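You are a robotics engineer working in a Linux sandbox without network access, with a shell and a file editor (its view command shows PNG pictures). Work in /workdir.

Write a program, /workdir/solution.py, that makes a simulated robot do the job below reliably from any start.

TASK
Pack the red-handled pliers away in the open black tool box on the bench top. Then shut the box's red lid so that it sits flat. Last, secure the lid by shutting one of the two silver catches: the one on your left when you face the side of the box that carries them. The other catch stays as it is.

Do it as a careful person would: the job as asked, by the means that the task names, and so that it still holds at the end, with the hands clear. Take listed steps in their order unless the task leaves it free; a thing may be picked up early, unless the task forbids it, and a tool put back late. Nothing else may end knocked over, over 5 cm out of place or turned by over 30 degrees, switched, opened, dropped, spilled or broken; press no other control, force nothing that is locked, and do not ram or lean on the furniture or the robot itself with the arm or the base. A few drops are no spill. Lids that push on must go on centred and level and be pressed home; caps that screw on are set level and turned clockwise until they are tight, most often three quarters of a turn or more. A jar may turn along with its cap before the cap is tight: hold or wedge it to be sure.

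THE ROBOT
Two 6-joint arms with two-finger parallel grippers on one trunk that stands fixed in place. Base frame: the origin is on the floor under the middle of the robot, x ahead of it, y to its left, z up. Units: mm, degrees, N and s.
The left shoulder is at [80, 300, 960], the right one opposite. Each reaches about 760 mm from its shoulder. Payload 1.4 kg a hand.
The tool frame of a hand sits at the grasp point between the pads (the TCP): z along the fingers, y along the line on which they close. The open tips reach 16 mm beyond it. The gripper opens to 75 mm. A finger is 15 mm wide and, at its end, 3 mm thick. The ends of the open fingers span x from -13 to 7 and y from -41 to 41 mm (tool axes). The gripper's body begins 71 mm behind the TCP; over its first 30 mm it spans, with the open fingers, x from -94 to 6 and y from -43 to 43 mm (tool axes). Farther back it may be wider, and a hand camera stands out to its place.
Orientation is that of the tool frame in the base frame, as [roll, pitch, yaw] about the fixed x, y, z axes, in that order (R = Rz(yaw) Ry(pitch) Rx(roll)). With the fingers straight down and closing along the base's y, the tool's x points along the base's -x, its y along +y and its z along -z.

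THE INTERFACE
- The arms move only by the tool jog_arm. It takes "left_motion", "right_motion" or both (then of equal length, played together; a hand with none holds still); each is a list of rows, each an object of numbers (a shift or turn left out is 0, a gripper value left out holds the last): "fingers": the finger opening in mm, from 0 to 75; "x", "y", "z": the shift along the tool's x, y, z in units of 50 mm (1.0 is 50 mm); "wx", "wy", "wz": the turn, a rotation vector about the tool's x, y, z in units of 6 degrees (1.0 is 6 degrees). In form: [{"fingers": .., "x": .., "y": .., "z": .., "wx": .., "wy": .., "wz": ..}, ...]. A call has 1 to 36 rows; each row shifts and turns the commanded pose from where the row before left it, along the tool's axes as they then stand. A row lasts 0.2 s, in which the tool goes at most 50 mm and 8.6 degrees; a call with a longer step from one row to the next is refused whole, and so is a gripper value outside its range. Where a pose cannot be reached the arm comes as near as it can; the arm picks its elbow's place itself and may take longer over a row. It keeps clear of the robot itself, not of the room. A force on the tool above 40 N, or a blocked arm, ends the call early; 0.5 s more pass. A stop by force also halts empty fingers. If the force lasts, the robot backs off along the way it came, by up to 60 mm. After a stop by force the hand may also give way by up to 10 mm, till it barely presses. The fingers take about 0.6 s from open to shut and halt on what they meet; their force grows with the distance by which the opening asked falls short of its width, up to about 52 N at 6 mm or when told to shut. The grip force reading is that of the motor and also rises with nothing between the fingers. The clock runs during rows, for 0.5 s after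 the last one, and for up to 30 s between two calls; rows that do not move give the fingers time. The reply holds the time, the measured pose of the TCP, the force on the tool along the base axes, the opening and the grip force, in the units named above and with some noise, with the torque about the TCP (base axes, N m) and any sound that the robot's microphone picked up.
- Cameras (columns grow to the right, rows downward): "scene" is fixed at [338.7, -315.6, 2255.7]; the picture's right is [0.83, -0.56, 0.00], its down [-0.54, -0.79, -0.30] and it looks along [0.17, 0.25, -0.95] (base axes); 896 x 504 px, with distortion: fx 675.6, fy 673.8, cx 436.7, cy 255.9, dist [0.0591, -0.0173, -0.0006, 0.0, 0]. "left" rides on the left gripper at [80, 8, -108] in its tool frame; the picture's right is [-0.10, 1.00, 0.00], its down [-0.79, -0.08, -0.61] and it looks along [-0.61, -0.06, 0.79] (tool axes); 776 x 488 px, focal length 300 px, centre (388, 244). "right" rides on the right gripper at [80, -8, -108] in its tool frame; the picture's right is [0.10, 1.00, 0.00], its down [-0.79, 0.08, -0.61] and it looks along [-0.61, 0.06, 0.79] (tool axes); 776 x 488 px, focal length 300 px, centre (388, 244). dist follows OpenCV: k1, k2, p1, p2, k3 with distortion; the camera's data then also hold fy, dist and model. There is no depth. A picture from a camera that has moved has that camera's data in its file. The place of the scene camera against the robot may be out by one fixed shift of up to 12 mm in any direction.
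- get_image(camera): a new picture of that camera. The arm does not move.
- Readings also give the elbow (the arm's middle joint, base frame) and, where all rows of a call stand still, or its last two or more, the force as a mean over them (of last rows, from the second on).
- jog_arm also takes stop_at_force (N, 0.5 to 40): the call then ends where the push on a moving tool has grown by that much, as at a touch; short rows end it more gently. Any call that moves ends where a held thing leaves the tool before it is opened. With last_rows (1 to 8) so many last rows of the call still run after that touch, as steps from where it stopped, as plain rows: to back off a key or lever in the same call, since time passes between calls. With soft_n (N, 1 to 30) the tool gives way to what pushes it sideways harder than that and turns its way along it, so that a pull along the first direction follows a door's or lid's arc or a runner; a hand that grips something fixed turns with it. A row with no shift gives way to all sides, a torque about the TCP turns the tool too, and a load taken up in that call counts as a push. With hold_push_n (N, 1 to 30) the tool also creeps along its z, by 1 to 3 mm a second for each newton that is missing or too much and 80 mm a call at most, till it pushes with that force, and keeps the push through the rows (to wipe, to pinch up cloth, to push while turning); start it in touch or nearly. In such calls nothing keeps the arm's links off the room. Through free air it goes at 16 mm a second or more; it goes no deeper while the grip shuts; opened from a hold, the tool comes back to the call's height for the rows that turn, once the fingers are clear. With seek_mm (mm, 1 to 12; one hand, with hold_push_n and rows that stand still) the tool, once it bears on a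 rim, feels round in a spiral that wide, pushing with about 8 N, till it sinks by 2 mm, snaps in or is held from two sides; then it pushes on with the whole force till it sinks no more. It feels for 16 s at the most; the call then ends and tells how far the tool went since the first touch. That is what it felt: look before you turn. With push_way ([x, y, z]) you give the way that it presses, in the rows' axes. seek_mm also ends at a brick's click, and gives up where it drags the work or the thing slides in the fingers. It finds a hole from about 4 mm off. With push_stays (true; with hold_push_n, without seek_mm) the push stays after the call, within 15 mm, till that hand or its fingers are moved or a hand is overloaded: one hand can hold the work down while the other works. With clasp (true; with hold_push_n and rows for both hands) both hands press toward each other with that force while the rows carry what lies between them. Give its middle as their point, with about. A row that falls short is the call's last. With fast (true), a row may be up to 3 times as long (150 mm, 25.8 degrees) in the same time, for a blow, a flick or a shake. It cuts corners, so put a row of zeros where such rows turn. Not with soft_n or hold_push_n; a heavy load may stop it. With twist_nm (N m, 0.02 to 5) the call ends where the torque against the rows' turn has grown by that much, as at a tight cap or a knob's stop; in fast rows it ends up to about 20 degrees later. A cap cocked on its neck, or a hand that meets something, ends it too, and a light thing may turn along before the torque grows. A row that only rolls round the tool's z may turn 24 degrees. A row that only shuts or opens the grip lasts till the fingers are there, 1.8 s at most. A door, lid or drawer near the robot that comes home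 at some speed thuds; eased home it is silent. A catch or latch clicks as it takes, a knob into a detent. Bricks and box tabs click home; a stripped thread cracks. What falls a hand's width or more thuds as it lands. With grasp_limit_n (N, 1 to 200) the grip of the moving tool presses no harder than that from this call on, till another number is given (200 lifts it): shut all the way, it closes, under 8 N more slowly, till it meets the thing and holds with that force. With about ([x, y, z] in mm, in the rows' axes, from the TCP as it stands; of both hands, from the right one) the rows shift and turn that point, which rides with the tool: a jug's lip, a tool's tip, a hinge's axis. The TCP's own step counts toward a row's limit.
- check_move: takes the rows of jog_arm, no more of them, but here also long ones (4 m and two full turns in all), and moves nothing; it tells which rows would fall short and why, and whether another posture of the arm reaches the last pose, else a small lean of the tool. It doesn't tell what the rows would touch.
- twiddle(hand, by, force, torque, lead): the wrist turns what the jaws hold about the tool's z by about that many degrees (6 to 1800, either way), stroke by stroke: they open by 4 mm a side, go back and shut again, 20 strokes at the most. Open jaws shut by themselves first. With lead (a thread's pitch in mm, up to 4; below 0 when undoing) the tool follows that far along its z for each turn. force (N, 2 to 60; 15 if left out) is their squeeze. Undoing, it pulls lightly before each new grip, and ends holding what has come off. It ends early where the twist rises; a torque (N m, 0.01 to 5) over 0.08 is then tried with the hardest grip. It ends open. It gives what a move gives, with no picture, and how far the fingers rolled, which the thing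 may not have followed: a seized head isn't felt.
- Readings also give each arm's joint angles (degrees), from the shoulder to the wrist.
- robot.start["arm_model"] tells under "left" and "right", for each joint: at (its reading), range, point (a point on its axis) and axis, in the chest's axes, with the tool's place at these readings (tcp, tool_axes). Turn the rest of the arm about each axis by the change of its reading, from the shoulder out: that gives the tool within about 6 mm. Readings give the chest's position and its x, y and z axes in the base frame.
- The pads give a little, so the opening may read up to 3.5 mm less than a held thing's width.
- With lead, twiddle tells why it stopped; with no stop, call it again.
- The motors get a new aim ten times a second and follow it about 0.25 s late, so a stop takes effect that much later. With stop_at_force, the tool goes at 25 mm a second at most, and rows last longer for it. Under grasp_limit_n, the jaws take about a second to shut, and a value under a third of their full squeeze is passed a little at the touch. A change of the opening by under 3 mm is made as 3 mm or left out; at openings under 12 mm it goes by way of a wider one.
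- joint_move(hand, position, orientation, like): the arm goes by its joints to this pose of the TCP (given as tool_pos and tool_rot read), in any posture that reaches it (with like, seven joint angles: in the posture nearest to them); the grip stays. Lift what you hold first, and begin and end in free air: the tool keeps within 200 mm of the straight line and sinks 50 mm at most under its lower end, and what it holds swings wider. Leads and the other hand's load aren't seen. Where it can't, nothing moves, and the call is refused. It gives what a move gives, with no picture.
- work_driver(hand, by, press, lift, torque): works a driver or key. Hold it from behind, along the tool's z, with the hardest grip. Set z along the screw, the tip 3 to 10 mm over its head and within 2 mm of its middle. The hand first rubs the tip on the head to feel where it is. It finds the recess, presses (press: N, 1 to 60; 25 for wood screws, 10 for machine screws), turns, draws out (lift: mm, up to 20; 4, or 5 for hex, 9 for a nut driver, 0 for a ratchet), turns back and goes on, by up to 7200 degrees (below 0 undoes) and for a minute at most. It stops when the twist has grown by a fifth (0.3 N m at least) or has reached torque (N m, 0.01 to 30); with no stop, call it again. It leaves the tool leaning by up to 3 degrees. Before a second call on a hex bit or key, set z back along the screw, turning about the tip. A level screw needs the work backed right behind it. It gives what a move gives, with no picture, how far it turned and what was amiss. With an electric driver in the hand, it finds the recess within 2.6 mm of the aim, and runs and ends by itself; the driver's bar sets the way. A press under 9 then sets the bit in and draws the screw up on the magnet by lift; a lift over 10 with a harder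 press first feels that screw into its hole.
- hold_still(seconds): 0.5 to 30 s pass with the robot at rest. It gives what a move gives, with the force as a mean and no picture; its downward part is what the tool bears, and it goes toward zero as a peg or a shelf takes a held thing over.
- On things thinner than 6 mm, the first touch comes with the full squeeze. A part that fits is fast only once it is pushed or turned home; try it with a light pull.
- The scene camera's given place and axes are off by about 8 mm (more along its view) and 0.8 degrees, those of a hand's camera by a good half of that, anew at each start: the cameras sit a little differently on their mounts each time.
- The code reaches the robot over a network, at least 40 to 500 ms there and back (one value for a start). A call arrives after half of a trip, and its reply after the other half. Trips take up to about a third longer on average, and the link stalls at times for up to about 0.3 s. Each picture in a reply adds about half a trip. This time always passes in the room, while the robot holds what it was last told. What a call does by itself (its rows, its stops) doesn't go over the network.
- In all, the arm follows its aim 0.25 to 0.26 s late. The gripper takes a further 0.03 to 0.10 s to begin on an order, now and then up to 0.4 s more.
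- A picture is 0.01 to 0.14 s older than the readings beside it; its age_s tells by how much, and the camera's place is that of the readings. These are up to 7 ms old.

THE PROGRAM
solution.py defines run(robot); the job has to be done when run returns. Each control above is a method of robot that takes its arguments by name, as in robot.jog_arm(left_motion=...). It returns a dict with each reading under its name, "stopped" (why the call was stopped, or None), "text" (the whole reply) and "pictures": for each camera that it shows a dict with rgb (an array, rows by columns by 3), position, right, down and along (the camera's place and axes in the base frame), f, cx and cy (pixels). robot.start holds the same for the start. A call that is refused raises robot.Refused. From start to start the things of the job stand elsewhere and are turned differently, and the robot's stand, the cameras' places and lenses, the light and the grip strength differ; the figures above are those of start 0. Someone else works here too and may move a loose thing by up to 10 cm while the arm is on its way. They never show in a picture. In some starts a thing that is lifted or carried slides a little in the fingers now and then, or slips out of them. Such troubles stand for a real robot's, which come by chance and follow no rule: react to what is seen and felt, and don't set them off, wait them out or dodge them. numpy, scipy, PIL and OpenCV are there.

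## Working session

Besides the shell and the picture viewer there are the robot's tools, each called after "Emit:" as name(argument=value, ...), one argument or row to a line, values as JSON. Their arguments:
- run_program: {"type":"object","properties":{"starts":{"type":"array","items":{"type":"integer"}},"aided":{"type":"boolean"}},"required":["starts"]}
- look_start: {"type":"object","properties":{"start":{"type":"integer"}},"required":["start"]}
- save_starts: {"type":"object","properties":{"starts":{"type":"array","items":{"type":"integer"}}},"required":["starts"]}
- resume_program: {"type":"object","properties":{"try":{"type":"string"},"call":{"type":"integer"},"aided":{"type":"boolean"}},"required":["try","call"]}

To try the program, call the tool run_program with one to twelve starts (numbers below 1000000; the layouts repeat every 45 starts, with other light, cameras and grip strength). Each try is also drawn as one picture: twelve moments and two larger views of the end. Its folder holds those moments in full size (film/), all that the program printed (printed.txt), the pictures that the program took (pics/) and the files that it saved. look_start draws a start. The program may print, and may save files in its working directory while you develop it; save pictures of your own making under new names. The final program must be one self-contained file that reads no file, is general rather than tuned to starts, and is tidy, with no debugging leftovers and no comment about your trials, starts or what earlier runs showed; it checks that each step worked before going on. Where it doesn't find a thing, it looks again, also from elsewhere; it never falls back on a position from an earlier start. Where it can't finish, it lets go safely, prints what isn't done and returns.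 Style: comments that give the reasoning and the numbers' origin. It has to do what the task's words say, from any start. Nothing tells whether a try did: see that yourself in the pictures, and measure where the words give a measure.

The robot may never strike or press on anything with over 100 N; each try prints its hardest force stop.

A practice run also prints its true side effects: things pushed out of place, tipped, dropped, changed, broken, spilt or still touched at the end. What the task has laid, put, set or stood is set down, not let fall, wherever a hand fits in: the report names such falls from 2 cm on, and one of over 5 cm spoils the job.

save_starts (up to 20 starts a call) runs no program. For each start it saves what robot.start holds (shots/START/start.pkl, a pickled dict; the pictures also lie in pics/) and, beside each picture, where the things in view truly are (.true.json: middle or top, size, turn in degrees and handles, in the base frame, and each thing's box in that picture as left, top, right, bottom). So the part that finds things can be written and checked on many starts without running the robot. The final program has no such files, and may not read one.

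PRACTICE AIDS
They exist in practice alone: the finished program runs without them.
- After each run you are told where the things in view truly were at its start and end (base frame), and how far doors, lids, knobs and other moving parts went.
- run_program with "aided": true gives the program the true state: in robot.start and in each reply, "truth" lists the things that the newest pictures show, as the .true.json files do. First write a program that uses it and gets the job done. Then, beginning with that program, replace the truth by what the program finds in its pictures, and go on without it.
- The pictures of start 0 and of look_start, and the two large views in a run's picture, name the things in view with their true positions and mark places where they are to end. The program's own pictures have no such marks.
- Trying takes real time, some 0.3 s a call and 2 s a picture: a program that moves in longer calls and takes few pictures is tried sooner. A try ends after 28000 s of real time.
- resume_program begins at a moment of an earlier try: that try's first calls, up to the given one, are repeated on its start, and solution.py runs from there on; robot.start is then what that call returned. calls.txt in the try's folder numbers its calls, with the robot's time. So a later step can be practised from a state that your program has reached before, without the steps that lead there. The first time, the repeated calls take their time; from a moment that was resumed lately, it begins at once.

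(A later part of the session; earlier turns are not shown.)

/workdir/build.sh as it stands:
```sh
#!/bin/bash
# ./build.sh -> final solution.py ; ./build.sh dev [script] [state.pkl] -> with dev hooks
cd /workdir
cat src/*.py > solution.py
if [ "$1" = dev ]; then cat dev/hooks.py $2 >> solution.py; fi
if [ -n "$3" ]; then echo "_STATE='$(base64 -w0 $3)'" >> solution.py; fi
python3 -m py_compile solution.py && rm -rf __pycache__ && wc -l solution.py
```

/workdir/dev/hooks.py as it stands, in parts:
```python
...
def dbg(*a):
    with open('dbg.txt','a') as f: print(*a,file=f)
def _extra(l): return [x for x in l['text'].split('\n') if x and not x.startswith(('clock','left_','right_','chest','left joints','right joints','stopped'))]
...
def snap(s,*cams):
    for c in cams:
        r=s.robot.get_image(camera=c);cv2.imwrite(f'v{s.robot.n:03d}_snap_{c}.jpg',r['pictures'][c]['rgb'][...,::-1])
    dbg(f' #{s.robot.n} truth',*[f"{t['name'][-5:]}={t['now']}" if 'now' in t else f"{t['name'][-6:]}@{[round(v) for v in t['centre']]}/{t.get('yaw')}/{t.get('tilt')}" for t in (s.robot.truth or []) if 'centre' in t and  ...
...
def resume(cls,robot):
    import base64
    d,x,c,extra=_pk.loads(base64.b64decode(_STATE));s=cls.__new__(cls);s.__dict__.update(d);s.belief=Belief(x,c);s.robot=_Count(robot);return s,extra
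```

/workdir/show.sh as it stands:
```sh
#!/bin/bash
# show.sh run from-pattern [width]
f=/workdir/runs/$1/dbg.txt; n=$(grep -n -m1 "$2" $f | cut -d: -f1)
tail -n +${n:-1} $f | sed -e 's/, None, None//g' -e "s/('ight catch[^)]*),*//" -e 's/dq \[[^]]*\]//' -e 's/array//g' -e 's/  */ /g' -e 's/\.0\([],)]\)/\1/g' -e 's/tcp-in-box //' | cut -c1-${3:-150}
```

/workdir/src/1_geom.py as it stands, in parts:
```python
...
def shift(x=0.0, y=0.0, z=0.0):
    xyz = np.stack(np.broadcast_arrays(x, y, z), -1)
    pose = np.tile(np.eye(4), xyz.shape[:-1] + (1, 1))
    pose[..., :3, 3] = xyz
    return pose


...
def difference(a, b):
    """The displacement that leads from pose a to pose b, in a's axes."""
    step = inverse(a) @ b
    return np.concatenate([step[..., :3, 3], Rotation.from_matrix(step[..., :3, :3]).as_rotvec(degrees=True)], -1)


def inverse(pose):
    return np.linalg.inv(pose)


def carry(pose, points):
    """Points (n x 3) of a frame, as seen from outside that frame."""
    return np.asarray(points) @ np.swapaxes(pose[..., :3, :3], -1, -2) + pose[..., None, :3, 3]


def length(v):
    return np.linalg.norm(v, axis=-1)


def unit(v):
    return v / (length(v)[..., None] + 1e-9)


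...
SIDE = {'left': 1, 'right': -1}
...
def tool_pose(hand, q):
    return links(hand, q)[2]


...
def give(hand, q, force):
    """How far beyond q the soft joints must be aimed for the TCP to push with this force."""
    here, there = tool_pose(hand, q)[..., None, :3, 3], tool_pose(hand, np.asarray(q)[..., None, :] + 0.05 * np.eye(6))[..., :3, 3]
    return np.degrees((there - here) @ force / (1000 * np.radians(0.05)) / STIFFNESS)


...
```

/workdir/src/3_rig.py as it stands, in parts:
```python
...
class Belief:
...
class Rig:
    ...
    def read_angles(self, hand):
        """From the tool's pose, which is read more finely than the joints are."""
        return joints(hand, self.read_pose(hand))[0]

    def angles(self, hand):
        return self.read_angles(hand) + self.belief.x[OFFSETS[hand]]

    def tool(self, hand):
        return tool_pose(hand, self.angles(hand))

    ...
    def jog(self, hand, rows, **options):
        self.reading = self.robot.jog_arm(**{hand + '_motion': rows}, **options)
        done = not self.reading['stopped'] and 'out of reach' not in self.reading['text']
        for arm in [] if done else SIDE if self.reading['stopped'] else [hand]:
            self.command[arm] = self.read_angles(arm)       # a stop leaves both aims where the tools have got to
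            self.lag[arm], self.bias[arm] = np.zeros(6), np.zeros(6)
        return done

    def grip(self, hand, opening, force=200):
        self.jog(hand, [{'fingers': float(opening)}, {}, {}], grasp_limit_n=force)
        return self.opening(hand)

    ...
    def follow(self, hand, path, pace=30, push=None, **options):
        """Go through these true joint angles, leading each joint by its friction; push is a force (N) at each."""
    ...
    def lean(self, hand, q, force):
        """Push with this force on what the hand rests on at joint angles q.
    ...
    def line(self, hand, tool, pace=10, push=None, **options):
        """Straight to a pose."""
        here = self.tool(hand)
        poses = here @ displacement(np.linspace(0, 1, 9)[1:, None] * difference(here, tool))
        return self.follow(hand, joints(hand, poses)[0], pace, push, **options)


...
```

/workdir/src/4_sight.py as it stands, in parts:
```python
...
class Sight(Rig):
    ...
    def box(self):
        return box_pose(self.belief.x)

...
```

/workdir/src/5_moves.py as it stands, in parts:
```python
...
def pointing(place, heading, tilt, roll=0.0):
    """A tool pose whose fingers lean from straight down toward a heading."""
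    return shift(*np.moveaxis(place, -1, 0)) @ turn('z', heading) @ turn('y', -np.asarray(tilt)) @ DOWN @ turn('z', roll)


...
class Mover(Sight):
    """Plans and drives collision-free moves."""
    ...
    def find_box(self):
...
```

```bash
cd /workdir && sed -n 60,85p runs/013_start12/dbg.txt | cut -c1-330; cat dev/x4.py | tail -22; tail -30 runs/013_start12/printed.txt | cut -c1-300
```

```text
 #51 truth [('pliers', None, [640.0, -130.0, 868.0], -17.0, 1), ('ol box lid', 0.2, [675.0, 150.0, 1026.0], None, None), ('left catch', 3.6, [561.0, 33.0, 985.0], None, None), ('tool box', None, [675.0, 154.0, 921.0], -1.0, 0), ('ight catch', 90.0, [785.0, 10.0, 939.0], None, None)]
   #52 t=136 l to [ 636.5  155.5 1065.2] err [-5.3  9.2  1.6] dq [-0.7  0.4 -2.2  3.4 -0.1 -1.2] F [-5.2, 3.5, -0.9] w 13.3 
 #53 truth [('pliers', None, [640.0, -130.0, 868.0], -17.0, 1), ('ol box lid', -0.0, [675.0, 150.0, 1026.0], None, None), ('left catch', 3.6, [561.0, 33.0, 985.0], None, None), ('tool box', None, [675.0, 154.0, 921.0], -1.0, 0), ('ight catch', 90.0, [785.0, 10.0, 939.0], None, None)]
PUSH
   #54 t=141 r to [569.6 -34.2 991.5] err [-0.3  1.   2.5] dq [ 0.1  0.  -0.3 -0.7 -0.1  0.1] F [-6.7, -0.3, 1.0] w 0.0 
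 #55 look right True (44, 74, array([-0.8, -0.1,  0.8, -0. , -0.9, -0.2])) tries 1 box [682.5 157.2   1.6] tcp-in-box moved [ 1.7  0.4 -0.3] [ 1.5  0.2 -0.3 -0.9  2.1  1.2]
   #56 t=144 r to [573.2  15.2 992.7] err [ 1.4 -2.3  2.7] dq [-0.3  0.1 -0.6 -0.3 -0.3  0.4] F [-6.9, -2.3, 0.5] w 0.0 
   #57 t=147 l to [ 636.5  155.5 1065.2] err [-5.  -1.5 -0.8] dq [ 0.4  0.3 -1.2  2.   0.2 -0.6] F [1.3, 4.8, 9.8] w 13.3 ('push', [0.0, -6.0, -8.0])
10 [575.6  20.4 995.2] [-14.2, -11.1, 1.3] [0.8, 5.8, 10.3]
 #59 truth [('pliers', None, [640.0, -130.0, 868.0], -17.0, 1), ('ol box lid', -0.0, [676.0, 144.0, 1026.0], None, None), ('left catch', 2.8, [565.0, 26.0, 986.0], None, None), ('tool box', None, [676.0, 148.0, 921.0], 0.0, 0), ('ight catch', 90.0, [789.0, 5.0, 939.0], None, None)]
18 [577.5  30.6 995.7] [-10.2, -16.2, 1.7] [0.7, 7.6, 7.5]
 #61 truth [('pliers', None, [640.0, -130.0, 868.0], -17.0, 1), ('ol box lid', -0.0, [680.0, 150.0, 1026.0], None, None), ('left catch', 2.2, [566.0, 34.0, 986.0], None, None), ('tool box', None, [680.0, 154.0, 921.0], -1.0, 0), ('ight catch', 90.0, [790.0, 10.0, 939.0], None, None)]
   #62 right STOP/TEXT None ['heard: click']
25 [582.5  57.  997.1] [-10.3, -20.9, 2.1] [-0.3, 11.7, 6.6]
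 #63 truth [('pliers', None, [640.0, -130.0, 868.0], -17.0, 1), ('ol box lid', -0.0, [688.0, 172.0, 1026.0], None, None), ('left catch', -0.0, [573.0, 58.0, 986.0], None, None), ('tool box', None, [688.0, 176.0, 921.0], -1.0, 0), ('ight catch', 90.0, [797.0, 30.0, 939.0], None, None)]
30 [591.2  86.2 998. ] [6.1, -21.5, 1.4] [0.2, 16.9, 5.6]
 #65 truth [('pliers', None, [640.0, -130.0, 868.0], -17.0, 1), ('ol box lid', -0.0, [696.0, 203.0, 1026.0], None, None), ('left catch', -0.0, [585.0, 86.0, 986.0], None, None), ('tool box', None, [696.0, 207.0, 921.0], 0.0, 0), ('ight catch', 90.0, [809.0, 65.0, 939.0], None, None)]
 #68 truth [('pliers', None, [640.0, -130.0, 868.0], -17.0, 1), ('ol box lid', -0.0, [690.0, 179.0, 1026.0], None, None), ('left catch', -0.0, [582.0, 58.0, 986.0], None, None), ('tool box', None, [689.0, 182.0, 921.0], 2.0, 0), ('ight catch', 90.0, [806.0, 44.0, 939.0], None, None)]
def run(robot):
    def show(r):
        print(r['clock'],r['left_tool_pos'],r['left_joint angles'],r['left_wrist_force'],[(t['name'],t['centre'],t.get('tilt'),t.get('now')) for t in r.get('truth',[]) if 'centre' in t and t['name'] in('tool box','tool box lid')])
    show(robot.start)
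    for i in range(4):
        r=robot.get_image(camera='left');cv2.imwrite(f'l{i}.png',r['pictures']['left']['rgb'][...,::-1]);print(r['pictures']['left']['position'])
        r=robot.get_image(camera='right');cv2.imwrite(f'r{i}.png',r['pictures']['right']['rgb'][...,::-1])
        show(robot.hold_still(seconds=.5))
```

```bash
cd /workdir && cat > dev/x8.py <<'EOF'
def run(robot):
    m,_=resume(Mover,robot)
    g,h='right','left';q={a:m.angles(a) for a in SIDE};y=m.box[:3,1];F=m.box[:3,:3]@(0,-10,-27.)
    def rep(a,f):
        l=m.reading;dbg(f'  PUSH {a} {f} t={l["clock"]}',*[(carry(inverse(m.box)@m.tool(a),[(0,0,16)])[0],np.array(l[a+'_wrist_force'])@m.box[:3,:3],round(float(length(difference(tool_pose(a,q[a]),m.tool(a))[3:])),1)) for a in (g,h)],_extra(l))
    def creep(a,force,n):
        near, far = (tool_pose(a, q[a] + give(a, q[a], share * force))[:3, 3] for share in (1, 1.1))
        way = unit(far - near);dbg('   way',way@m.box[:3,:3],force@way)
        return m.jog(a,[{}]*n,hold_push_n=float(np.clip(force @ way, 1, 30)),push_way=(way @ tool_pose(a, m.command[a])[:3, :3]).tolist())
    rep(g,0)
    m.lean(h,q[h],F*.4);rep(h,11)
    for k in (.7,1,1):
        creep(h,F*k,20);rep(h,k)
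    m.lean(g,q[g],6*y);rep(g,6)
    for f in (10,14,18,22,26,30,30):
        ok=creep(g,f*y,15);rep(g,f);snap(m,g)
        if not ok: break
    for i in range(2): creep(g,y,30);rep(g,1)
    m.line(g,m.tool(g)@shift(z=-50));rep(g,0)
    for i in range(2): creep(h,F/30,30);rep(h,1)
    m.line(h,m.tool(h)@shift(z=-50));rep(h,0);snap(m,g,'scene')
EOF
./build.sh dev dev/x8.py runs/017_start18/state_59.pkl
```

```text
1061 solution.py
```

Emit:
resume_program(
  try="017_start18",
  call=59,
  aided=true,
)

```text
start 18: the program ran to its end; ended at 258 s after 27 calls; force stops 0; side effects: none; picture: runs/018_start18/film.png
truly, at the start (base frame, mm): pliers middle [685.0, -256.0, 868.0], turned -80.0 degrees; tool box top [681.0, 66.0, 863.0], turned -31.0 degrees; tool box lid middle [771.0, 217.0, 1078.0], turned to 105.0 degrees (shut 0.0, open 105.0); tool box left catch middle [512.0, 1.0, 939.0], turned to 90.0 degrees (shut 0.0, open 90.0); rubber mallet middle [650.0, 500.0, 889.0], turned -80.0 degrees; oily hose clamp middle [680.0, -426.0, 866.0], turned 0.0 degrees; tool box right catch middle [704.0, -114.0, 939.0], turned to 90.0 degrees (shut 0.0, open 90.0); tool box middle [681.0, 66.0, 921.0], turned -31.0 degrees; oily hose clamp middle [680.0, -556.0, 866.0], turned 0.0 degrees; greasy bearing middle [600.0, -700.0, 866.0], turned 0.0 degrees
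truly, at the end (base frame, mm): pliers middle [685.0, -256.0, 868.0], turned -80.0 degrees; tool box lid middle [680.0, 80.0, 1026.0], turned to -0.0 degrees (shut 0.0, open 105.0); tool box left catch middle [521.0, 45.0, 985.0], turned to 3.6 degrees (shut 0.0, open 90.0); tool box middle [683.0, 83.0, 921.0], turned -34.0 degrees; rubber mallet middle [650.0, 500.0, 889.0], turned -80.0 degrees; tool box right catch middle [694.0, -98.0, 939.0], turned to 90.0 degrees (shut 0.0, open 90.0)
truly, parts that move: tool box lid turns from 0 (shut) to 105 (open) degrees: 105 at the start, -0 to 105 on the way, -0 at the end; tool box left catch turns from 0 (shut) to 90 (open) degrees: 90 at the start, 2.7 to 90 on the way, 3.6 at the end; tool box right catch turns from 0 (shut) to 90 (open) degrees: 90 at the start, 90 to 90 on the way, 90 at the end
```

```bash
cd /workdir && ./show.sh 018_start18 "PUSH" 230
```

```text
 PUSH right 0 t=167.0 (([-109.8, -130.7, 153.1]), ([-1.8, -6.1, 0.5]), 0) (([-125.2, -2.3, 181.6]), ([-4.8, -0. , 3.2]), 0) []
 #1 t=170 l to [ 555.3 139.6 1051. ] err [-2.2 -0.2 -3.8] F [-2, 5, 10.9] w 0.0 ('push', [-2, -3, -11])
 PUSH left 11 t=170.4 (([-109.8, -130.6, 153.3]), ([-1.6, -5.9, 0. ]), 0) (([-126.8, -3.5, 178. ]), ([-4.3, 3.3, 10.9]), 1.2) []
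 way [-0.6 -0.3 -0.7] 15.617704366336309
 PUSH left 0.7 t=175.5 (([-109.8, -130.4, 153.3]), ([-1.7, -5.5, -0.5]), 0) (([-129.1, -5. , 174. ]), ([ 0.8, 6.7, 16.1]), 9.9) []
 way [-0.7 -0.4 -0.6] 18.81732347692297
 #3 left STOP/TEXT stopped in row 20 (left hand): the arm was blocked (hand on something outside); the commanded pose is now the measured one ['stops so far: 1']
 PUSH left 1 t=181.2 (([-109.8, -130.9, 153.7]), ([-0.2, -1.2, 0.2]), 0.1) (([-144.3, -53.5, 186.2]), ([-2.1, -0.6, 1. ]), 22.7) ['stops so far: 1']
 way [-0.7 -0.4 -0.6] 18.81732347692297
 #4 left STOP/TEXT None ['stops so far: 1']
 PUSH left 1 t=186.2 (([-109.7, -131. , 153.5]), ([ 0.1, -2.4, 0.2]), 0.1) (([-188.4, -71.5, 182. ]), ([4.7, 2.2, 5.8]), 30) ['stops so far: 1']
 #5 right STOP/TEXT None ['stops so far: 1']
 #5 t=188 r to [ 500. 1. 1009.] err [-1. 3.1 0.8] F [-4.1, -7.7, -1.7] w 0.0 ('push', [3, 5, 0])
 PUSH right 6 t=188.2 (([-112. , -128.5, 154. ]), ([ 0.4, -8.7, -1.7]), 0.6) (([-188.5, -71.3, 182. ]), ([3.9, 2.8, 7. ]), 29.9) ['stops so far: 1']
 way [-0.8 0.5 0.4] 4.5577344773806665
 #6 right STOP/TEXT None ['stops so far: 1']
 PUSH right 10 t=192.2 (([-113.4, -126.2, 154.1]), ([ 1.1, -8.2, -2.2]), 2.1) (([-188.6, -70.6, 181.7]), ([3.9, 2.6, 6.5]), 29.9) ['stops so far: 1']
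 #7 truth pliers@[685, -256, 868]/-80.0/1 x lid=-0.0 catch=2.7 ol box@[681, 68, 921]/-31.0/0
 way [-0.8 0.4 0.4] 6.0831139614701835
 #8 right STOP/TEXT None ['stops so far: 1']
 PUSH right 14 t=197.1 (([-116.7, -121.7, 154.5]), ([ 1.6, -9.6, -2.5]), 4.6) (([-189.9, -70. , 181.8]), ([1.6, 2.7, 6.8]), 29.7) ['stops so far: 1']
 #9 truth pliers@[685, -256, 868]/-80.0/1 x lid=-0.0 catch=2.7 ol box@[681, 72, 921]/-32.0/0
 way [-0.8 0.4 0.4] 7.434361299959373
 #10 right STOP/TEXT None ['stops so far: 1']
 PUSH right 18 t=202.0 (([-132.1, -112.6, 156.9]), ([ 3.5, -9.1, -3.4]), 6.5) (([-191. , -69.8, 182. ]), ([1.4, 3.2, 6.8]), 29.5) ['stops so far: 1']
 #11 truth pliers@[685, -256, 868]/-80.0/1 x lid=-0.0 catch=2.8 ol box@[682, 78, 921]/-33.0/0
 way [-0.8 0.4 0.4] 8.609155183535043
 #12 right STOP/TEXT None ['stops so far: 1']
 PUSH right 22 t=206.9 (([-208.5, -77.2, 191.6]), ([ 0.7, -0.3, -3.8]), 2.4) (([-191.4, -70.1, 182. ]), ([2. , 3.4, 6.7]), 29.5) ['stops so far: 1']
 #13 truth pliers@[685, -256, 868]/-80.0/1 x lid=-0.0 catch=4.3 ol box@[683, 82, 921]/-34.0/0
 way [-0.8 0.4 0.4] 9.605432173421073
 #14 right STOP/TEXT None ['stops so far: 1']
 PUSH right 26 t=211.8 (([-220.9, -68.6, 197.2]), ([ 3.2, -9.1, -3.1]), 5.6) (([-191.9, -65.9, 182. ]), ([-0.1, 3.9, 6.3]), 29.5) ['stops so far: 1']
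 #15 truth pliers@[685, -256, 868]/-80.0/1 x lid=-0.0 catch=4.1 ol box@[683, 82, 921]/-34.0/0
 way [-0.8 0.3 0.4] 10.421387835909151
 #16 right STOP/TEXT None ['stops so far: 1']
 PUSH right 30 t=216.7 (([-266.8, -52.6, 199.6]), ([ 2. , -8. , -3.5]), 7) (([-192.6, -62.8, 181.9]), ([-1.4, 5.5, 7.5]), 29.4) ['stops so far: 1']
 #17 truth pliers@[685, -256, 868]/-80.0/1 x lid=-0.0 catch=3.9 ol box@[683, 83, 921]/-34.0/0
 way [-0.8 0.3 0.4] 10.421387835909151
 #18 right STOP/TEXT None ['stops so far: 1']
 PUSH right 30 t=221.8 (([-268.3, -50.3, 199.9]), ([ 5.6, -18.1, -4.9]), 11.2) (([-193.1, -59. , 181.9]), ([-2.5, 8.3, 7.1]), 29.4) ['stops so far: 1']
 #19 truth pliers@[685, -256, 868]/-80.0/1 x lid=-0.0 catch=3.7 ol box@[683, 83, 921]/-34.0/0
 way [-0.8 0.5 0.4] 0.5027237302483694
 #20 right STOP/TEXT None ['stops so far: 1']
 PUSH right 1 t=229.7 (([-267.9, -50.5, 200. ]), ([ 3.8, -8.1, -1.3]), 11.2) (([-193.1, -58.9, 181.9]), ([-2. , 7.9, 7.5]), 29.4) ['stops so far: 1']
 way [-0.8 0.5 0.4] 0.5027237302483694
 #21 right STOP/TEXT None ['stops so far: 1']
 PUSH right 1 t=236.8 (([-268.1, -50.4, 200.1]), ([ 3.8, -9.5, -1.7]), 11.2) (([-193.2, -58.8, 181.9]), ([-3.1, 9.2, 6.7]), 29.4) ['stops so far: 1']
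 #22 right STOP/TEXT None ['right hand out of reach, approached as far as the arm can: row 2 (row 2: the arm would meet the other arm; short by 5.0 mm and 0.0 degrees)', 'stops so far: 1']
 #22 t=238 r to [ 372.5 113.6 1065.8] err [31.2 40.2 -7.4] F [-2.2, -15.5, -2.8] w 0.0 
 PUSH right 0 t=238.2 (([-268.5, -49. , 199.9]), ([ 6. , -14.4, -2.8]), 12) (([-193.5, -57.2, 181.9]), ([-2.9, 8.6, 7.4]), 29.4) ['right hand out of reach, approached as far as the arm can: row 2 (row 2: the arm would meet the oth
 way [-0.3 -0.3 -0.9] 0.9044734371957397
 #23 left STOP/TEXT None ['stops so far: 1']
 PUSH left 1 t=245.4 (([-269.1, -48.4, 201.4]), ([ 6.7, -15.2, -3.8]), 11.7) (([-194.5, -56.4, 182. ]), ([-5.3, 7.2, 4. ]), 28.6) ['stops so far: 1']
 way [-0.3 -0.3 -0.9] 0.9044734371957397
 #24 left STOP/TEXT None ['stops so far: 1']
 PUSH left 1 t=252.4 (([-269.2, -47.5, 202.7]), ([ 4.9, -15. , -3.9]), 11.5) (([-194.7, -56. , 182. ]), ([-6.8, 7.3, 5. ]), 28.1) ['stops so far: 1']
 #25 left STOP/TEXT None ['stops so far: 1']
 #25 t=256 l to [ 430.7 158.3 1072.5] err [-41.8 24.3 -20.1] F [9.4, 2.9, 2.7] w 0.0 
 PUSH left 0 t=256.2 (([-342.7, -37.1, 198.1]), ([ -2.5, -12.5, -4.1]), 11.4) (([-284.8, -47.5, 188.2]), ([6.6, 7.3, 2.7]), 30.8) ['stops so far: 1']
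 #27 truth pliers@[685, -256, 868]/-80.0/1 x lid=-0.0 catch=3.6 ol box@[683, 83, 921]/-34.0/0
```

```bash
cd /workdir && cat > dev/t27.py <<'EOF'
exec(open('/workdir/dev/base.py').read())
for f in ('runs/017_start12/state_65.pkl','runs/017_start18/state_59.pkl'):
    d,x,c,e=pickle.load(open(f,'rb'));m=Mover.__new__(Mover);m.__dict__.update(d);m.belief=Belief(x,c)
    print(f)
    for h,Fs in (('left',[m.box[:3,:3]@(0,-10,-27.)*k/28 for k in (11,16,20,24)]),('right',[m.box[:3,1]*k for k in (10,14,18,25)])):
        q=m.angles(h);print(h,q)
        for F in Fs:
            g=give(h,q,F);dd=difference(tool_pose(h,q),tool_pose(h,q+g));print('  ',round(length(F),1),'dq',g,'pos',round(length(dd[:3]),1),'rot',round(length(dd[3:]),1))
EOF
python3 dev/t27.py; grep -l "blocked" runs/*/dbg.txt runs/*/printed.txt 2>/dev/null; grep -h -B1 -A1 "blocked" runs/00[89]*/dbg.txt runs/01[0-6]*/dbg.txt | cut -c1-260
```

```text
runs/017_start12/state_65.pkl
left [  15.    28.3   59.    64.1   69.8 -100.8]
   11.3 dq [ 1.4  3.8  2.7  6.2 -2.7  1. ] pos 67.9 rot 13.4
   16.5 dq [ 2.   5.5  3.9  9.  -4.   1.5] pos 96.9 rot 19.5
   20.6 dq [ 2.5  6.9  4.9 11.3 -5.   1.8] pos 119.3 rot 24.4
   24.7 dq [ 3.   8.3  5.8 13.5 -6.   2.2] pos 140.8 rot 29.3
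right [ 14.4  58.1  58.7 -20.4  17.8  62.3]
   10.0 dq [ 3.7  0.1 -0.1 -0.4  1.4  0.2] pos 37.9 rot 2.4
   14.0 dq [ 5.2  0.1 -0.2 -0.5  1.9  0.2] pos 53.1 rot 3.3
   18.0 dq [ 6.7  0.2 -0.3 -0.7  2.5  0.3] pos 68.3 rot 4.3
   25.0 dq [ 9.4  0.2 -0.3 -1.   3.5  0.4] pos 95.0 rot 6.0
runs/017_start18/state_59.pkl
left [  6.4  33.5  57.2  64.1  67.1 103.2]
   11.3 dq [ 1.4  3.6  2.8  7.7  2.5 -1.5] pos 68.8 rot 14.0
   16.5 dq [ 2.1  5.3  4.  11.2  3.6 -2.1] pos 98.4 rot 20.4
   20.6 dq [ 2.6  6.6  5.  14.   4.6 -2.7] pos 121.1 rot 25.5
   24.7 dq [ 3.1  7.9  6.  16.9  5.5 -3.2] pos 142.9 rot 30.7
right [ 29.8  20.9 128.1 -59.4  62.2 -62.3]
   10.0 dq [ 1.6  0.3 -1.2 -0.9 -2.5  0.1] pos 24.4 rot 4.5
   14.0 dq [ 2.2  0.4 -1.7 -1.3 -3.5  0.1] pos 34.1 rot 6.3
   18.0 dq [ 2.9  0.5 -2.2 -1.7 -4.5  0.1] pos 43.8 rot 8.1
   25.0 dq [ 4.   0.8 -3.1 -2.3 -6.3  0.1] pos 60.7 rot 11.3
runs/009_start12/dbg.txt
runs/009_start9/dbg.txt
runs/014_start12/dbg.txt
runs/014_start18/dbg.txt
runs/014_start20/dbg.txt
runs/015_start18/dbg.txt
runs/017_start12/dbg.txt
runs/017_start18/dbg.txt
runs/018_start18/dbg.txt
 #51 truth [('pliers', None, [640.0, -130.0, 868.0], -17.0, 1), ('ol box lid', -0.0, [683.0, 141.0, 1026.0], None, None), ('left catch', 2.4, [572.0, 22.0, 986.0], None, None), ('tool box', None, [683.0, 145.0, 921.0], 0.0, 0), ('ight catch', 90.0, [796.0, 2.0
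   #52 left STOP/TEXT stopped in row 7 (left hand): the arm was blocked; the commanded pose is now the measured one ['stops so far: 1']
   #52 t=133 l to [ 641.   152.4 1065.2] err [ 0.5  0.4 -0.1] dq [ 0.1  0.5 -0.9  0.5  0.6 -0.4] F [-2.3, 2.4, 0.7] w 13.3 ('push', [0.0, -10.0, -14.0])
--
 #54 truth [('pliers', None, [640.0, -130.0, 868.0], -17.0, 1), ('ol box lid', -0.0, [684.0, 141.0, 1026.0], None, None), ('left catch', 3.1, [572.0, 22.0, 986.0], None, None), ('tool box', None, [684.0, 145.0, 921.0], 0.0, 0), ('ight catch', 90.0, [797.0, 3.0
   #55 left STOP/TEXT stopped in row 20 (left hand): the arm was blocked; the commanded pose is now the measured one ['stops so far: 2']
   #55 t=141 l to [ 641.   152.4 1065.2] err [ 0.6 -0.3 -0.7] dq [ 0.5 -0.9  2.  -1.6  1.6 -0.7] F [-6.8, 1.7, -1.6] w 13.3 ('push', [0.0, -12.0, -18.0])
--
 #57 truth [('pliers', None, [640.0, -130.0, 868.0], -17.0, 1), ('ol box lid', -0.0, [684.0, 141.0, 1026.0], None, None), ('left catch', 3.2, [573.0, 22.0, 986.0], None, None), ('tool box', None, [684.0, 145.0, 921.0], 0.0, 0), ('ight catch', 90.0, [797.0, 3.0
   #58 left STOP/TEXT stopped in row 23 (left hand): the arm was blocked; the commanded pose is now the measured one ['stops so far: 3']
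   #58 t=150 l to [ 641.   152.4 1065.2] err [ 0.9 -0.3 -1.1] dq [ 0.7 -0.7  1.7 -1.5  2.2 -1. ] F [-12.4, 4.3, -7.4] w 13.3 ('push', [0.0, -15.0, -21.0])
--
 #60 truth [('pliers', None, [640.0, -130.0, 868.0], -17.0, 1), ('ol box lid', -0.0, [684.0, 141.0, 1026.0], None, None), ('left catch', 3.2, [573.0, 22.0, 986.0], None, None), ('tool box', None, [684.0, 145.0, 921.0], 0.0, 0), ('ight catch', 90.0, [797.0, 3.0
   #61 left STOP/TEXT stopped in row 26 (left hand): the arm was blocked; the commanded pose is now the measured one ['stops so far: 4']
   #61 t=159 l to [ 641.   152.4 1065.2] err [ 2.4 -1.4 -2.1] dq [ 0.8 -0.7  2.2 -2.3  2.3 -1. ] F [-11.7, 6.0, -3.2] w 13.3 ('push', [0.0, -17.0, -24.0])
--
   #64 t=164 r to [574.8  14.4 992.2] err [ 16.4 -31.8   3.2] dq [-3.5 -0.5  0.2  0.1 -0.4 -0.5] F [-4.8, 0.3, 1.0] w 0.0 ('push', [-1.0, 20.0, 0.0])
   #65 left STOP/TEXT stopped in row 17 (left hand): the arm was blocked; the commanded pose is now the measured one ['stops so far: 5']
   #65 t=169 l to [ 641.   152.4 1065.2] err [  2.  -12.2  -1.3] dq [ 0.7  0.2  0.6 -1.7 -1.2  0.8] F [0.5, 0.8, 2.5] w 13.3 ('push', [0.0, -10.0, -14.0])
--
 #38 truth [('pliers', None, [591.0, -258.0, 868.0], -106.0, 1), ('ol box lid', -0.0, [670.0, 65.0, 1026.0], None, None), ('left catch', 3.4, [573.0, -66.0, 985.0], None, None), ('tool box', None, [669.0, 69.0, 921.0], 7.0, 0), ('ight catch', 90.0, [798.0, -59
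   #39 left STOP/TEXT stopped in row 6 (left hand): the arm was blocked; the commanded pose is now the measured one ['stops so far: 1']
   #39 t=104 l to [ 626.9   42.4 1033.6] err [ 7.3 -4.8 42.6] dq [ 0.3 -1.9 -1.8 -3.4  0.6 -0.7] F [-3.0, 1.1, 2.6] w 13.5 ('push', [0.0, -5.0, -7.0])
--
 #41 truth [('pliers', None, [591.0, -258.0, 868.0], -106.0, 1), ('ol box lid', -0.0, [670.0, 65.0, 1026.0], None, None), ('left catch', 3.4, [573.0, -66.0, 985.0], None, None), ('tool box', None, [669.0, 69.0, 921.0], 7.0, 0), ('ight catch', 90.0, [798.0, -59
   #42 left STOP/TEXT stopped in row 17 (left hand): the arm was blocked; the commanded pose is now the measured one ['stops so far: 2']
   #42 t=111 l to [ 626.9   42.4 1033.6] err [ 3.8 -3.5 31. ] dq [ 0.5 -4.9  5.6 -6.   1.1 -0.9] F [-5.1, 1.8, -3.5] w 13.5 ('push', [1.0, -7.0, -10.0])
--
 #44 truth [('pliers', None, [591.0, -258.0, 868.0], -106.0, 1), ('ol box lid', -0.0, [669.0, 65.0, 1026.0], None, None), ('left catch', 3.4, [572.0, -66.0, 985.0], None, None), ('tool box', None, [669.0, 69.0, 921.0], 7.0, 0), ('ight catch', 90.0, [797.0, -59
   #45 left STOP/TEXT stopped in row 19 (left hand): the arm was blocked; the commanded pose is now the measured one ['stops so far: 3']
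   #45 t=118 l to [ 626.9   42.4 1033.6] err [ 5.5 -4.4 32.6] dq [ 0.7  0.4 -5.3 -0.7  1.6 -1.4] F [-3.8, 1.0, 1.4] w 13.5 ('push', [1.0, -10.0, -14.0])
--
 #47 truth [('pliers', None, [591.0, -258.0, 868.0], -106.0, 1), ('ol box lid', -0.0, [669.0, 65.0, 1026.0], None, None), ('left catch', 3.4, [572.0, -66.0, 985.0], None, None), ('tool box', None, [669.0, 69.0, 921.0], 7.0, 0), ('ight catch', 90.0, [797.0, -59
   #48 left STOP/TEXT stopped in row 22 (left hand): the arm was blocked; the commanded pose is now the measured one ['stops so far: 4']
   #48 t=126 l to [ 626.9   42.4 1033.6] err [ 0.7 -2.8 26.7] dq [ 1.  -6.7  9.7 -7.6  2.5 -1.9] F [-7.3, 3.9, -4.5] w 13.5 ('push', [1.0, -12.0, -18.0])
--
 #50 truth [('pliers', None, [591.0, -258.0, 868.0], -106.0, 1), ('ol box lid', -0.0, [670.0, 65.0, 1026.0], None, None), ('left catch', 3.4, [573.0, -66.0, 985.0], None, None), ('tool box', None, [669.0, 69.0, 921.0], 7.0, 0), ('ight catch', 90.0, [797.0, -60
   #51 left STOP/TEXT stopped in row 24 (left hand): the arm was blocked; the commanded pose is now the measured one ['stops so far: 5']
   #51 t=134 l to [ 626.9   42.4 1033.6] err [ 5.2 -8.4 25.1] dq [ 1.3 -3.   3.2 -5.4  2.5 -2.3] F [-4.0, 2.9, -1.3] w 13.5 ('push', [1.0, -15.0, -21.0])
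--
 #53 truth [('pliers', None, [591.0, -258.0, 868.0], -106.0, 1), ('ol box lid', -0.0, [672.0, 61.0, 1026.0], None, None), ('left catch', 3.4, [574.0, -70.0, 985.0], None, None), ('tool box', None, [672.0, 64.0, 921.0], 6.0, 0), ('ight catch', 90.0, [799.0, -65
   #54 left STOP/TEXT stopped in row 25 (left hand): the arm was blocked; the commanded pose is now the measured one ['stops so far: 6']
   #54 t=141 l to [ 626.9   42.4 1033.6] err [ 11.1 -13.   34.8] dq [  1.4  -4.8   6.7 -10.2   2.2  -2.7] F [-7.0, 4.0, -4.9] w 13.5 ('push', [2.0, -17.0, -24.0])
--
   #57 t=146 r to [ 570.  -104.   994.4] err [ 17.2 -38.2 -20.9] dq [-4.   0.7  1.8 -0.2  3.5 -0.5] F [0.6, -0.6, 0.0] w 0.0 ('push', [-2.0, 20.0, 0.0])
   #58 left STOP/TEXT stopped in row 19 (left hand): the arm was blocked; the commanded pose is now the measured one ['stops so far: 7']
   #58 t=151 l to [ 626.9   42.4 1033.6] err [  5.  -13.9  28.1] dq [ 1.1 -4.   5.1 -7.2  0.1 -1.4] F [-5.7, 2.4, -2.8] w 13.5 ('push', [1.0, -10.0, -14.0])
--
brace plan [-111.8  -70.7   73.5   17.1] 79.2290630696715
   #44 left STOP/TEXT stopped in row 34 (left hand): the arm was blocked; the commanded pose is now the measured one ['stops so far: 1']
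   #44 t=119 l to [ 554.1  309.6 1018.5] err [ 73.4  44.1 106.4] dq [ -1.9  -4.   -4.4 -28.8   0.9 -15.8] F [-3.7, -3.2, -2.6] w 53.6 
--
   #52 settle 1x err [0.1 0.1 0.8]
   #53 left STOP/TEXT stopped in row 20 (left hand): the arm was blocked; the commanded pose is now the measured one ['stops so far: 2']
   #53 t=145 l to [ 567.4  283.8 1007.1] err [ 62.5  41.8 117.3] dq [ -2.3  -6.1  -1.6 -27.9   1.3 -14.9] F [-4.2, 0.6, -2.2] w 53.6 
   #54 left STOP/TEXT None ['stops so far: 2']
   #55 left STOP/TEXT stopped in row 12 (left hand): the arm was blocked; the commanded pose is now the measured one ['stops so far: 3']
   #56 left STOP/TEXT None ['stops so far: 3']
   #57 left STOP/TEXT stopped in row 11 (left hand): the arm was blocked; the commanded pose is now the measured one ['stops so far: 4']
   #57 settle 4x err [15.3 24.1 66.3]
   #58 left STOP/TEXT stopped in row 34 (left hand): the arm was blocked; the commanded pose is now the measured one ['stops so far: 5']
   #58 t=168 l to [ 567.7  273.8 1007.1] err [35.8 29.7 98.7] dq [ -3.2  -4.   -4.3 -14.2  -6.  -11.6] F [0.2, 1.5, 1.1] w 53.3 
--
 #75 truth [('pliers', None, [645.0, -135.0, 868.0], 1.0, 1), ('ol box lid', 30.6, [720.0, 147.0, 1076.0], None, None), ('left catch', 90.0, [522.0, 216.0, 941.0], None, None), ('ight catch', 90.0, [573.0, -2.0, 941.0], None, None), ('tool box', None, [686.0, 
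  clasp 30 t=200.0 (array([ -31.9, -133.4,  142.4]), array([ 3.8,  0. , -1.9])) (array([-40.7, 154.8, 227.6]), array([-1.6,  3.4,  0.7])) stopped in row 3 (right hand): the arm was blocked; the commanded pose is now the measured one ['right hand out of reach, 
 #77 truth [('pliers', None, [645.0, -135.0, 868.0], 1.0, 1), ('ol box lid', 30.3, [723.0, 148.0, 1075.0], None, None), ('left catch', 90.0, [526.0, 215.0, 939.0], None, None), ('ight catch', 90.0, [579.0, -3.0, 939.0], None, None), ('tool box', None, [691.0, 
--
brace plan [-111.8  -36.6   76.2  -34.4] 59.660931668858304
   #37 left STOP/TEXT stopped in row 34 (left hand): the arm was blocked; the commanded pose is now the measured one ['stops so far: 1']
   #37 t=108 l to [ 612.2  268.5 1016.2] err [ 56.   21.2 137.1] dq [  0.2  -7.9  -5.  -26.6   6.4  -7.7] F [-10.0, -3.5, -3.8] w 54.9 
--
   #45 settle 1x err [ 0.4 -1.  -0. ]
   #46 left STOP/TEXT stopped in row 20 (left hand): the arm was blocked; the commanded pose is now the measured one ['stops so far: 2']
   #46 t=136 l to [ 632.2  241.2 1006.6] err [ 41.5  46.  146.4] dq [ -2.9  -9.8  -2.6 -23.5   4.3  -9.7] F [-12.9, -2.0, -2.9] w 54.9 
   #47 left STOP/TEXT stopped in row 19 (left hand): the arm was blocked; the commanded pose is now the measured one ['stops so far: 3']
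   #48 left STOP/TEXT None ['stops so far: 3']
   #49 left STOP/TEXT stopped in row 11 (left hand): the arm was blocked; the commanded pose is now the measured one ['stops so far: 4']
   #50 left STOP/TEXT None ['stops so far: 4']
   #50 settle 4x err [ 13.8  19.2 124.3]
   #51 left STOP/TEXT stopped in row 22 (left hand): the arm was blocked; the commanded pose is now the measured one ['stops so far: 5']
   #51 t=160 l to [ 627.1  232.6 1006.6] err [ 15.2  24.8 134.5] dq [ -3.1  -8.7   0.1 -23.2 -13.8 -29.4] F [-8.4, -2.1, -1.0] w 55.0 
--
   #50 t=113 l to [ 530.3   55.9 1004. ] err [11.8 12.9 50.8] dq [-0.8 -1.3 -0.2 -9.2  2.8 -8.4] F [-4.1, 3.6, -1.4] w 55.2 
   #51 left STOP/TEXT stopped in row 10 (left hand): the arm was blocked; the commanded pose is now the measured one ['stops so far: 1']
   #52 left STOP/TEXT None ['stops so far: 1']
--
   #54 settle 4x err [ 1.7  1.7 16.8]
   #55 left STOP/TEXT stopped in row 20 (left hand): the arm was blocked; the commanded pose is now the measured one ['stops so far: 2']
   #55 t=127 l to [ 533.3   46.4 1004. ] err [ 0.  -2.6 28.3] dq [  0.7   1.7   1.4 -11.7   0.6 -16.2] F [-0.9, 0.4, 0.0] w 55.2 
--
 #61 truth pliers@[685, -256, 868]/-80.0/1 x lid=-0.0 catch=-0.0 ol box@[658, 79, 921]/-34.0/0
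   #62 left STOP/TEXT stopped in row 5 (left hand): the arm was blocked (hand on something outside); the commanded pose is now the measured one ['stops so far: 1']
  PUSH left 20 t=159.9 (array([-111.8, -130. ,  153.6]), array([0.7, 0.2, 0.7])) (array([-87.2, 106.4, 143.9]), array([ 4.5,  4.8, -0.4]))
```

```bash
cd /workdir && cat > dev/x9.py <<'EOF'
def run(robot):
    m=Mover(robot);m.find_box();g='right';m.grip(g,0)
    for tilt,mode in ((-5,'lean'),(40,'lean'),(-5,'plain'),(40,'plain')):
        T=pointing(np.array([545,-330,872.]),0,tilt)
        m.line(g,shift(z=70)@T,20);m.line(g,shift(z=-4)@T,6);q=m.angles(g);dbg('MODE',tilt,mode,q)
        for f in range(8,37,2):
            F=np.array([0,0,-f*1.])
            ok=m.lean(g,q,F) if mode=='lean' else m.follow(g,[q],10,F)
            if not ok: break
            d=difference(tool_pose(g,m.read_angles(g)),tool_pose(g,m.command[g]))
            dbg('  PUSH',f,m.reading[g+'_wrist_force'],'dq',m.command[g]-m.read_angles(g),'pos',round(length(d[:3])),'rot',round(length(d[3:]),1))
        if ok: m.follow(g,[q],12)
        m.line(g,shift(z=90)@T,20)
        d=difference(tool_pose(g,m.read_angles(g)),tool_pose(g,m.command[g]));dbg('  PUSH free',d);m.command[g]=m.read_angles(g)
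EOF
./build.sh dev dev/x9.py; python3 dev/sim.py 12
```

```text
1053 solution.py
12 dry ok 2.1
```

Emit:
run_program(
  starts=[12],
  aided=true,
)

```text
start 12: the program ran to its end; ended at 138 s after 66 calls; force stops 0; side effects: none; picture: runs/019_start12/film.png
truly, at the start (base frame, mm): pliers middle [640.0, -130.0, 868.0], turned -17.0 degrees; tool box top [684.0, 144.0, 863.0], turned 0.0 degrees; tool box lid middle [683.0, 319.0, 1078.0], turned to 105.0 degrees (shut 0.0, open 105.0); tool box left catch middle [573.0, 0.0, 939.0], turned to 90.0 degrees (shut 0.0, open 90.0); oily hose clamp middle [630.0, -426.0, 866.0], turned 0.0 degrees; rubber mallet middle [600.0, 500.0, 889.0], turned -80.0 degrees; oily hose clamp middle [630.0, -556.0, 866.0], turned 0.0 degrees; tool box middle [684.0, 144.0, 921.0], turned 0.0 degrees; greasy bearing middle [550.0, -700.0, 866.0], turned 0.0 degrees
truly, at the end (base frame, mm): pliers middle [640.0, -130.0, 868.0], turned -17.0 degrees; tool box top [684.0, 144.0, 863.0], turned 0.0 degrees; tool box lid middle [683.0, 319.0, 1078.0], turned to 105.0 degrees (shut 0.0, open 105.0); tool box left catch middle [573.0, 0.0, 939.0], turned to 90.0 degrees (shut 0.0, open 90.0); oily hose clamp middle [630.0, -426.0, 866.0], turned 0.0 degrees; oily hose clamp middle [630.0, -556.0, 866.0], turned 0.0 degrees; rubber mallet middle [600.0, 500.0, 889.0], turned -80.0 degrees; greasy bearing middle [550.0, -700.0, 866.0], turned 0.0 degrees; tool box right catch middle [797.0, 2.0, 939.0], turned to 90.0 degrees (shut 0.0, open 90.0); ultrasonic bath timer knob middle [906.0, -554.0, 892.0], turned to 0.0 degrees (shut 0.0, open 270.0); tool box middle [684.0, 144.0, 921.0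], turned 0.0 degrees
truly, parts that move: tool box lid turns from 0 (shut) to 105 (open) degrees: 105 at the start, 105 to 105 on the way, 105 at the end; tool box left catch turns from 0 (shut) to 90 (open) degrees: 90 at the start, 90 to 90 on the way, 90 at the end; tool box right catch turns from 0 (shut) to 90 (open) degrees: 90 at the start, 90 to 90 on the way, 90 at the end; ultrasonic bath timer knob turns from 0 (shut) to 270 (open) degrees: 0 at the start, 0 to 0 on the way, 0 at the end; ultrasonic bath power button slides from 0 (shut) to 2 (open) mm: -0 at the start, -0 to -0 on the way, -0 at the end
```

```bash
cd /workdir && grep "MODE\|PUSH\|blocked" runs/019_start12/dbg.txt | cut -c1-200; grep -A1 "blocked" runs/019_start12/dbg.txt | grep " to " | cut -c1-200
```

```text
MODE -5 lean [-3.1 67.7 22.5 82.8 90.1 -3.1]
  PUSH 8 [-1.3, 0.3, 8.9] dq [-0.2  5.2 -3.2  2.2 -0.3 -0.3] pos 30 rot 4.2
  PUSH 10 [3.0, 0.5, 12.6] dq [-0.1  6.6 -4.5  3.  -0.1 -0.2] pos 37 rot 5.1
  PUSH 12 [-2.7, -0.2, 13.7] dq [-0.   7.4 -4.4  3.   0.1 -0. ] pos 43 rot 5.9
  PUSH 14 [0.6, 1.1, 16.5] dq [-0.1  8.8 -5.7  3.8  0.1  0. ] pos 50 rot 7.0
  PUSH 16 [-3.5, 1.0, 17.6] dq [-0.2  9.2 -4.9  3.4  0.1  0. ] pos 57 rot 7.7
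  PUSH 18 [-2.2, 0.3, 20.2] dq [-0.2  9.5 -3.8  2.7  0.  -0. ] pos 64 rot 8.4
  PUSH 20 [-4.0, 1.2, 21.7] dq [-0.2 10.6 -4.3  3.1  0.  -0.1] pos 70 rot 9.3
  PUSH 22 [-4.5, 0.1, 23.7] dq [-0.1 11.4 -4.4  3.1 -0.  -0.1] pos 77 rot 10.2
  PUSH 24 [-2.2, -0.3, 26.8] dq [-0.1 11.5 -3.2  2.2  0.  -0. ] pos 82 rot 10.4
  PUSH 26 [-2.2, 0.7, 28.3] dq [-0.1 11.3 -1.4  1.1 -0.   0.1] pos 89 rot 11.0
  PUSH 28 [-1.9, 0.0, 29.2] dq [-0.1 11.5 -1.2  1.  -0.1  0.1] pos 92 rot 11.3
   #19 right STOP/TEXT stopped in row 4 (right hand): the arm was blocked (hand on something outside); the commanded pose is now the measured one ['stops so far: 1']
  PUSH free [ -4.7  -2.2 -16.3   0.3  -1.5   0. ]
MODE 40 lean [ -4.2  26.3 103.3   9.3  87.4  -3.3]
  PUSH 8 [2.8, -0.7, 8.3] dq [ 0.2  3.7 -0.8  8.3 -0.1  0.3] pos 53 rot 11.3
  PUSH 10 [0.7, -0.4, 8.6] dq [ 0.1  4.5 -1.4 11.  -0.2  0.3] pos 63 rot 14.1
  PUSH 12 [2.1, -0.6, 11.5] dq [ 0.3  5.6 -2.2 13.9 -0.2  0.2] pos 75 rot 17.3
  PUSH 14 [-0.2, 1.0, 14.1] dq [ 0.4  6.6 -2.9 17.  -0.   0.2] pos 88 rot 20.7
   #27 right STOP/TEXT stopped in row 5 (right hand): the arm was blocked (hand on something outside); the commanded pose is now the measured one ['stops so far: 2']
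  PUSH free [-11.1  -0.1  -6.3  -0.2  -2.6  -0.2]
MODE -5 plain [-3.2 69.9 18.3 85.9 90.2 -3.1]
  PUSH 8 [-0.8, 1.0, 4.9] dq [-0.1  3.4  0.4 -0.   0.2  0.1] pos 30 rot 3.8
  PUSH 10 [0.5, 0.6, 8.1] dq [-0.1  2.9  3.1 -1.4  0.1 -0.2] pos 37 rot 4.6
  PUSH 12 [-4.4, -0.3, 9.0] dq [-0.1  3.2  3.1 -2.1  0.1 -0.2] pos 39 rot 4.1
  PUSH 14 [-1.6, -0.4, 10.3] dq [-0.1  3.7  3.7 -2.3  0.1 -0.2] pos 47 rot 5.1
  PUSH 16 [-4.0, 0.8, 12.4] dq [-0.2  4.1  4.5 -2.9  0.  -0.1] pos 53 rot 5.7
  PUSH 18 [-2.9, 1.1, 15.2] dq [-0.1  5.2  4.  -2.3  0.   0.1] pos 60 rot 6.9
  PUSH 20 [-1.1, 0.6, 17.5] dq [-0.1  5.9  4.1 -2.3 -0.   0.3] pos 67 rot 7.7
  PUSH 22 [-1.5, -0.3, 17.1] dq [-0.1  7.6  2.9 -1.  -0.1  0.3] pos 76 rot 9.5
  PUSH 24 [-2.9, 0.8, 20.9] dq [-0.1  6.   8.  -4.4 -0.2  0.4] pos 84 rot 9.6
  PUSH 26 [-5.0, 0.4, 21.7] dq [-0.1  5.9  9.1 -5.4 -0.   0.4] pos 87 rot 9.6
  PUSH 28 [-4.1, 0.6, 23.5] dq [-0.2  9.2  4.  -2.7 -0.2  0.3] pos 94 rot 10.5
  PUSH 30 [-3.1, 0.5, 24.9] dq [-0.1  8.7  6.3 -3.8 -0.2  0.2] pos 99 rot 11.2
  PUSH 32 [-5.6, -0.1, 27.6] dq [-0.2  9.4  6.5 -4.4 -0.4  0.2] pos 106 rot 11.5
  PUSH 34 [-4.0, -0.2, 28.5] dq [-0.1 10.5  5.3 -3.9 -0.4  0.1] pos 110 rot 11.9
  PUSH 36 [-1.9, 1.1, 28.8] dq [-0.1 10.7  5.3 -3.5 -0.3  0.3] pos 112 rot 12.5
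  PUSH free [-1.4 -0.7  0.7  0.4 -0.3  0. ]
MODE 40 plain [-3.5 63.3 18.5 81.8 88.8 -3.3]
  PUSH 8 [6.8, 0.3, 1.1] dq [-0.1 -5.2  6.6 -2.  -0.   0.1] pos 17 rot 0.7
  PUSH 10 [2.7, -0.7, -1.2] dq [-0.1 -4.4  6.9 -1.6  0.1 -0.1] pos 11 rot 0.9
  PUSH 12 [-1.1, -1.4, -4.1] dq [-0.2 -4.2  7.3 -3.8 -0.4  0.2] pos 5 rot 0.9
  PUSH 14 [0.2, -0.2, 1.4] dq [-0.2 -1.8  4.7 -0.1 -0.3  0.2] pos 13 rot 2.9
  PUSH 16 [0.2, -0.1, 1.2] dq [-0.1 -1.5  5.2 -0.1 -0.3  0.2] pos 16 rot 3.6
  PUSH 18 [-2.0, 0.6, 1.4] dq [-0.1 -1.3  5.1 -0.4 -0.2  0.2] pos 16 rot 3.5
  PUSH 20 [-1.5, 0.8, 4.9] dq [-0.1 -2.3  8.8 -2.1 -0.3  0.1] pos 22 rot 4.4
  PUSH 22 [4.5, -0.3, 2.0] dq [-0.  -2.3  5.8 -2.2 -0.2 -0. ] pos 7 rot 1.4
  PUSH 24 [4.1, -0.2, 7.9] dq [ 0.   1.5  4.8  1.6 -0.2 -0.1] pos 39 rot 7.9
  PUSH 26 [1.7, 0.0, 8.6] dq [-0.1  3.9  1.7  3.8 -0.1 -0.1] pos 47 rot 9.5
  PUSH 28 [1.4, 1.3, 10.2] dq [-0.1  3.3  4.   3.3 -0.   0.4] pos 53 rot 10.7
  PUSH 30 [0.5, 0.5, 11.6] dq [-0.1  2.4  7.4  1.   0.   0.3] pos 57 rot 10.9
  PUSH 32 [-5.4, 1.3, 12.8] dq [-0.1  6.   3.1  4.6 -0.1  0.2] pos 71 rot 13.7
  PUSH 34 [-1.2, 0.3, 13.9] dq [-0.2  6.2  3.7  5.1 -0.2  0.1] pos 75 rot 14.9
  PUSH 36 [-0.4, 0.6, 17.0] dq [-0.2  5.9  5.9  3.5 -0.3  0.1] pos 81 rot 15.3
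  PUSH free [-13.7  -2.1  -6.8   0.1  -2.    0.3]
   #19 t=37 r to [ 554.4 -329.9  875.2] err [-3.5  0.5  0.2] dq [ 0.  -2.4  4.8 -2.  -0.1  0. ] F [8.6, 1.0, 7.3] w 0.0 ('push', [0.0, 0.0, -30.0])
   #27 t=56 r to [ 547.5 -330.9  876.6] err [-0.9 -0.6 -3.9] dq [-0.1 -1.9  6.6 -9.5  0.   0.1] F [-0.6, -0.2, 0.2] w 0.0 ('push', [0.0, 0.0, -16.0])
```

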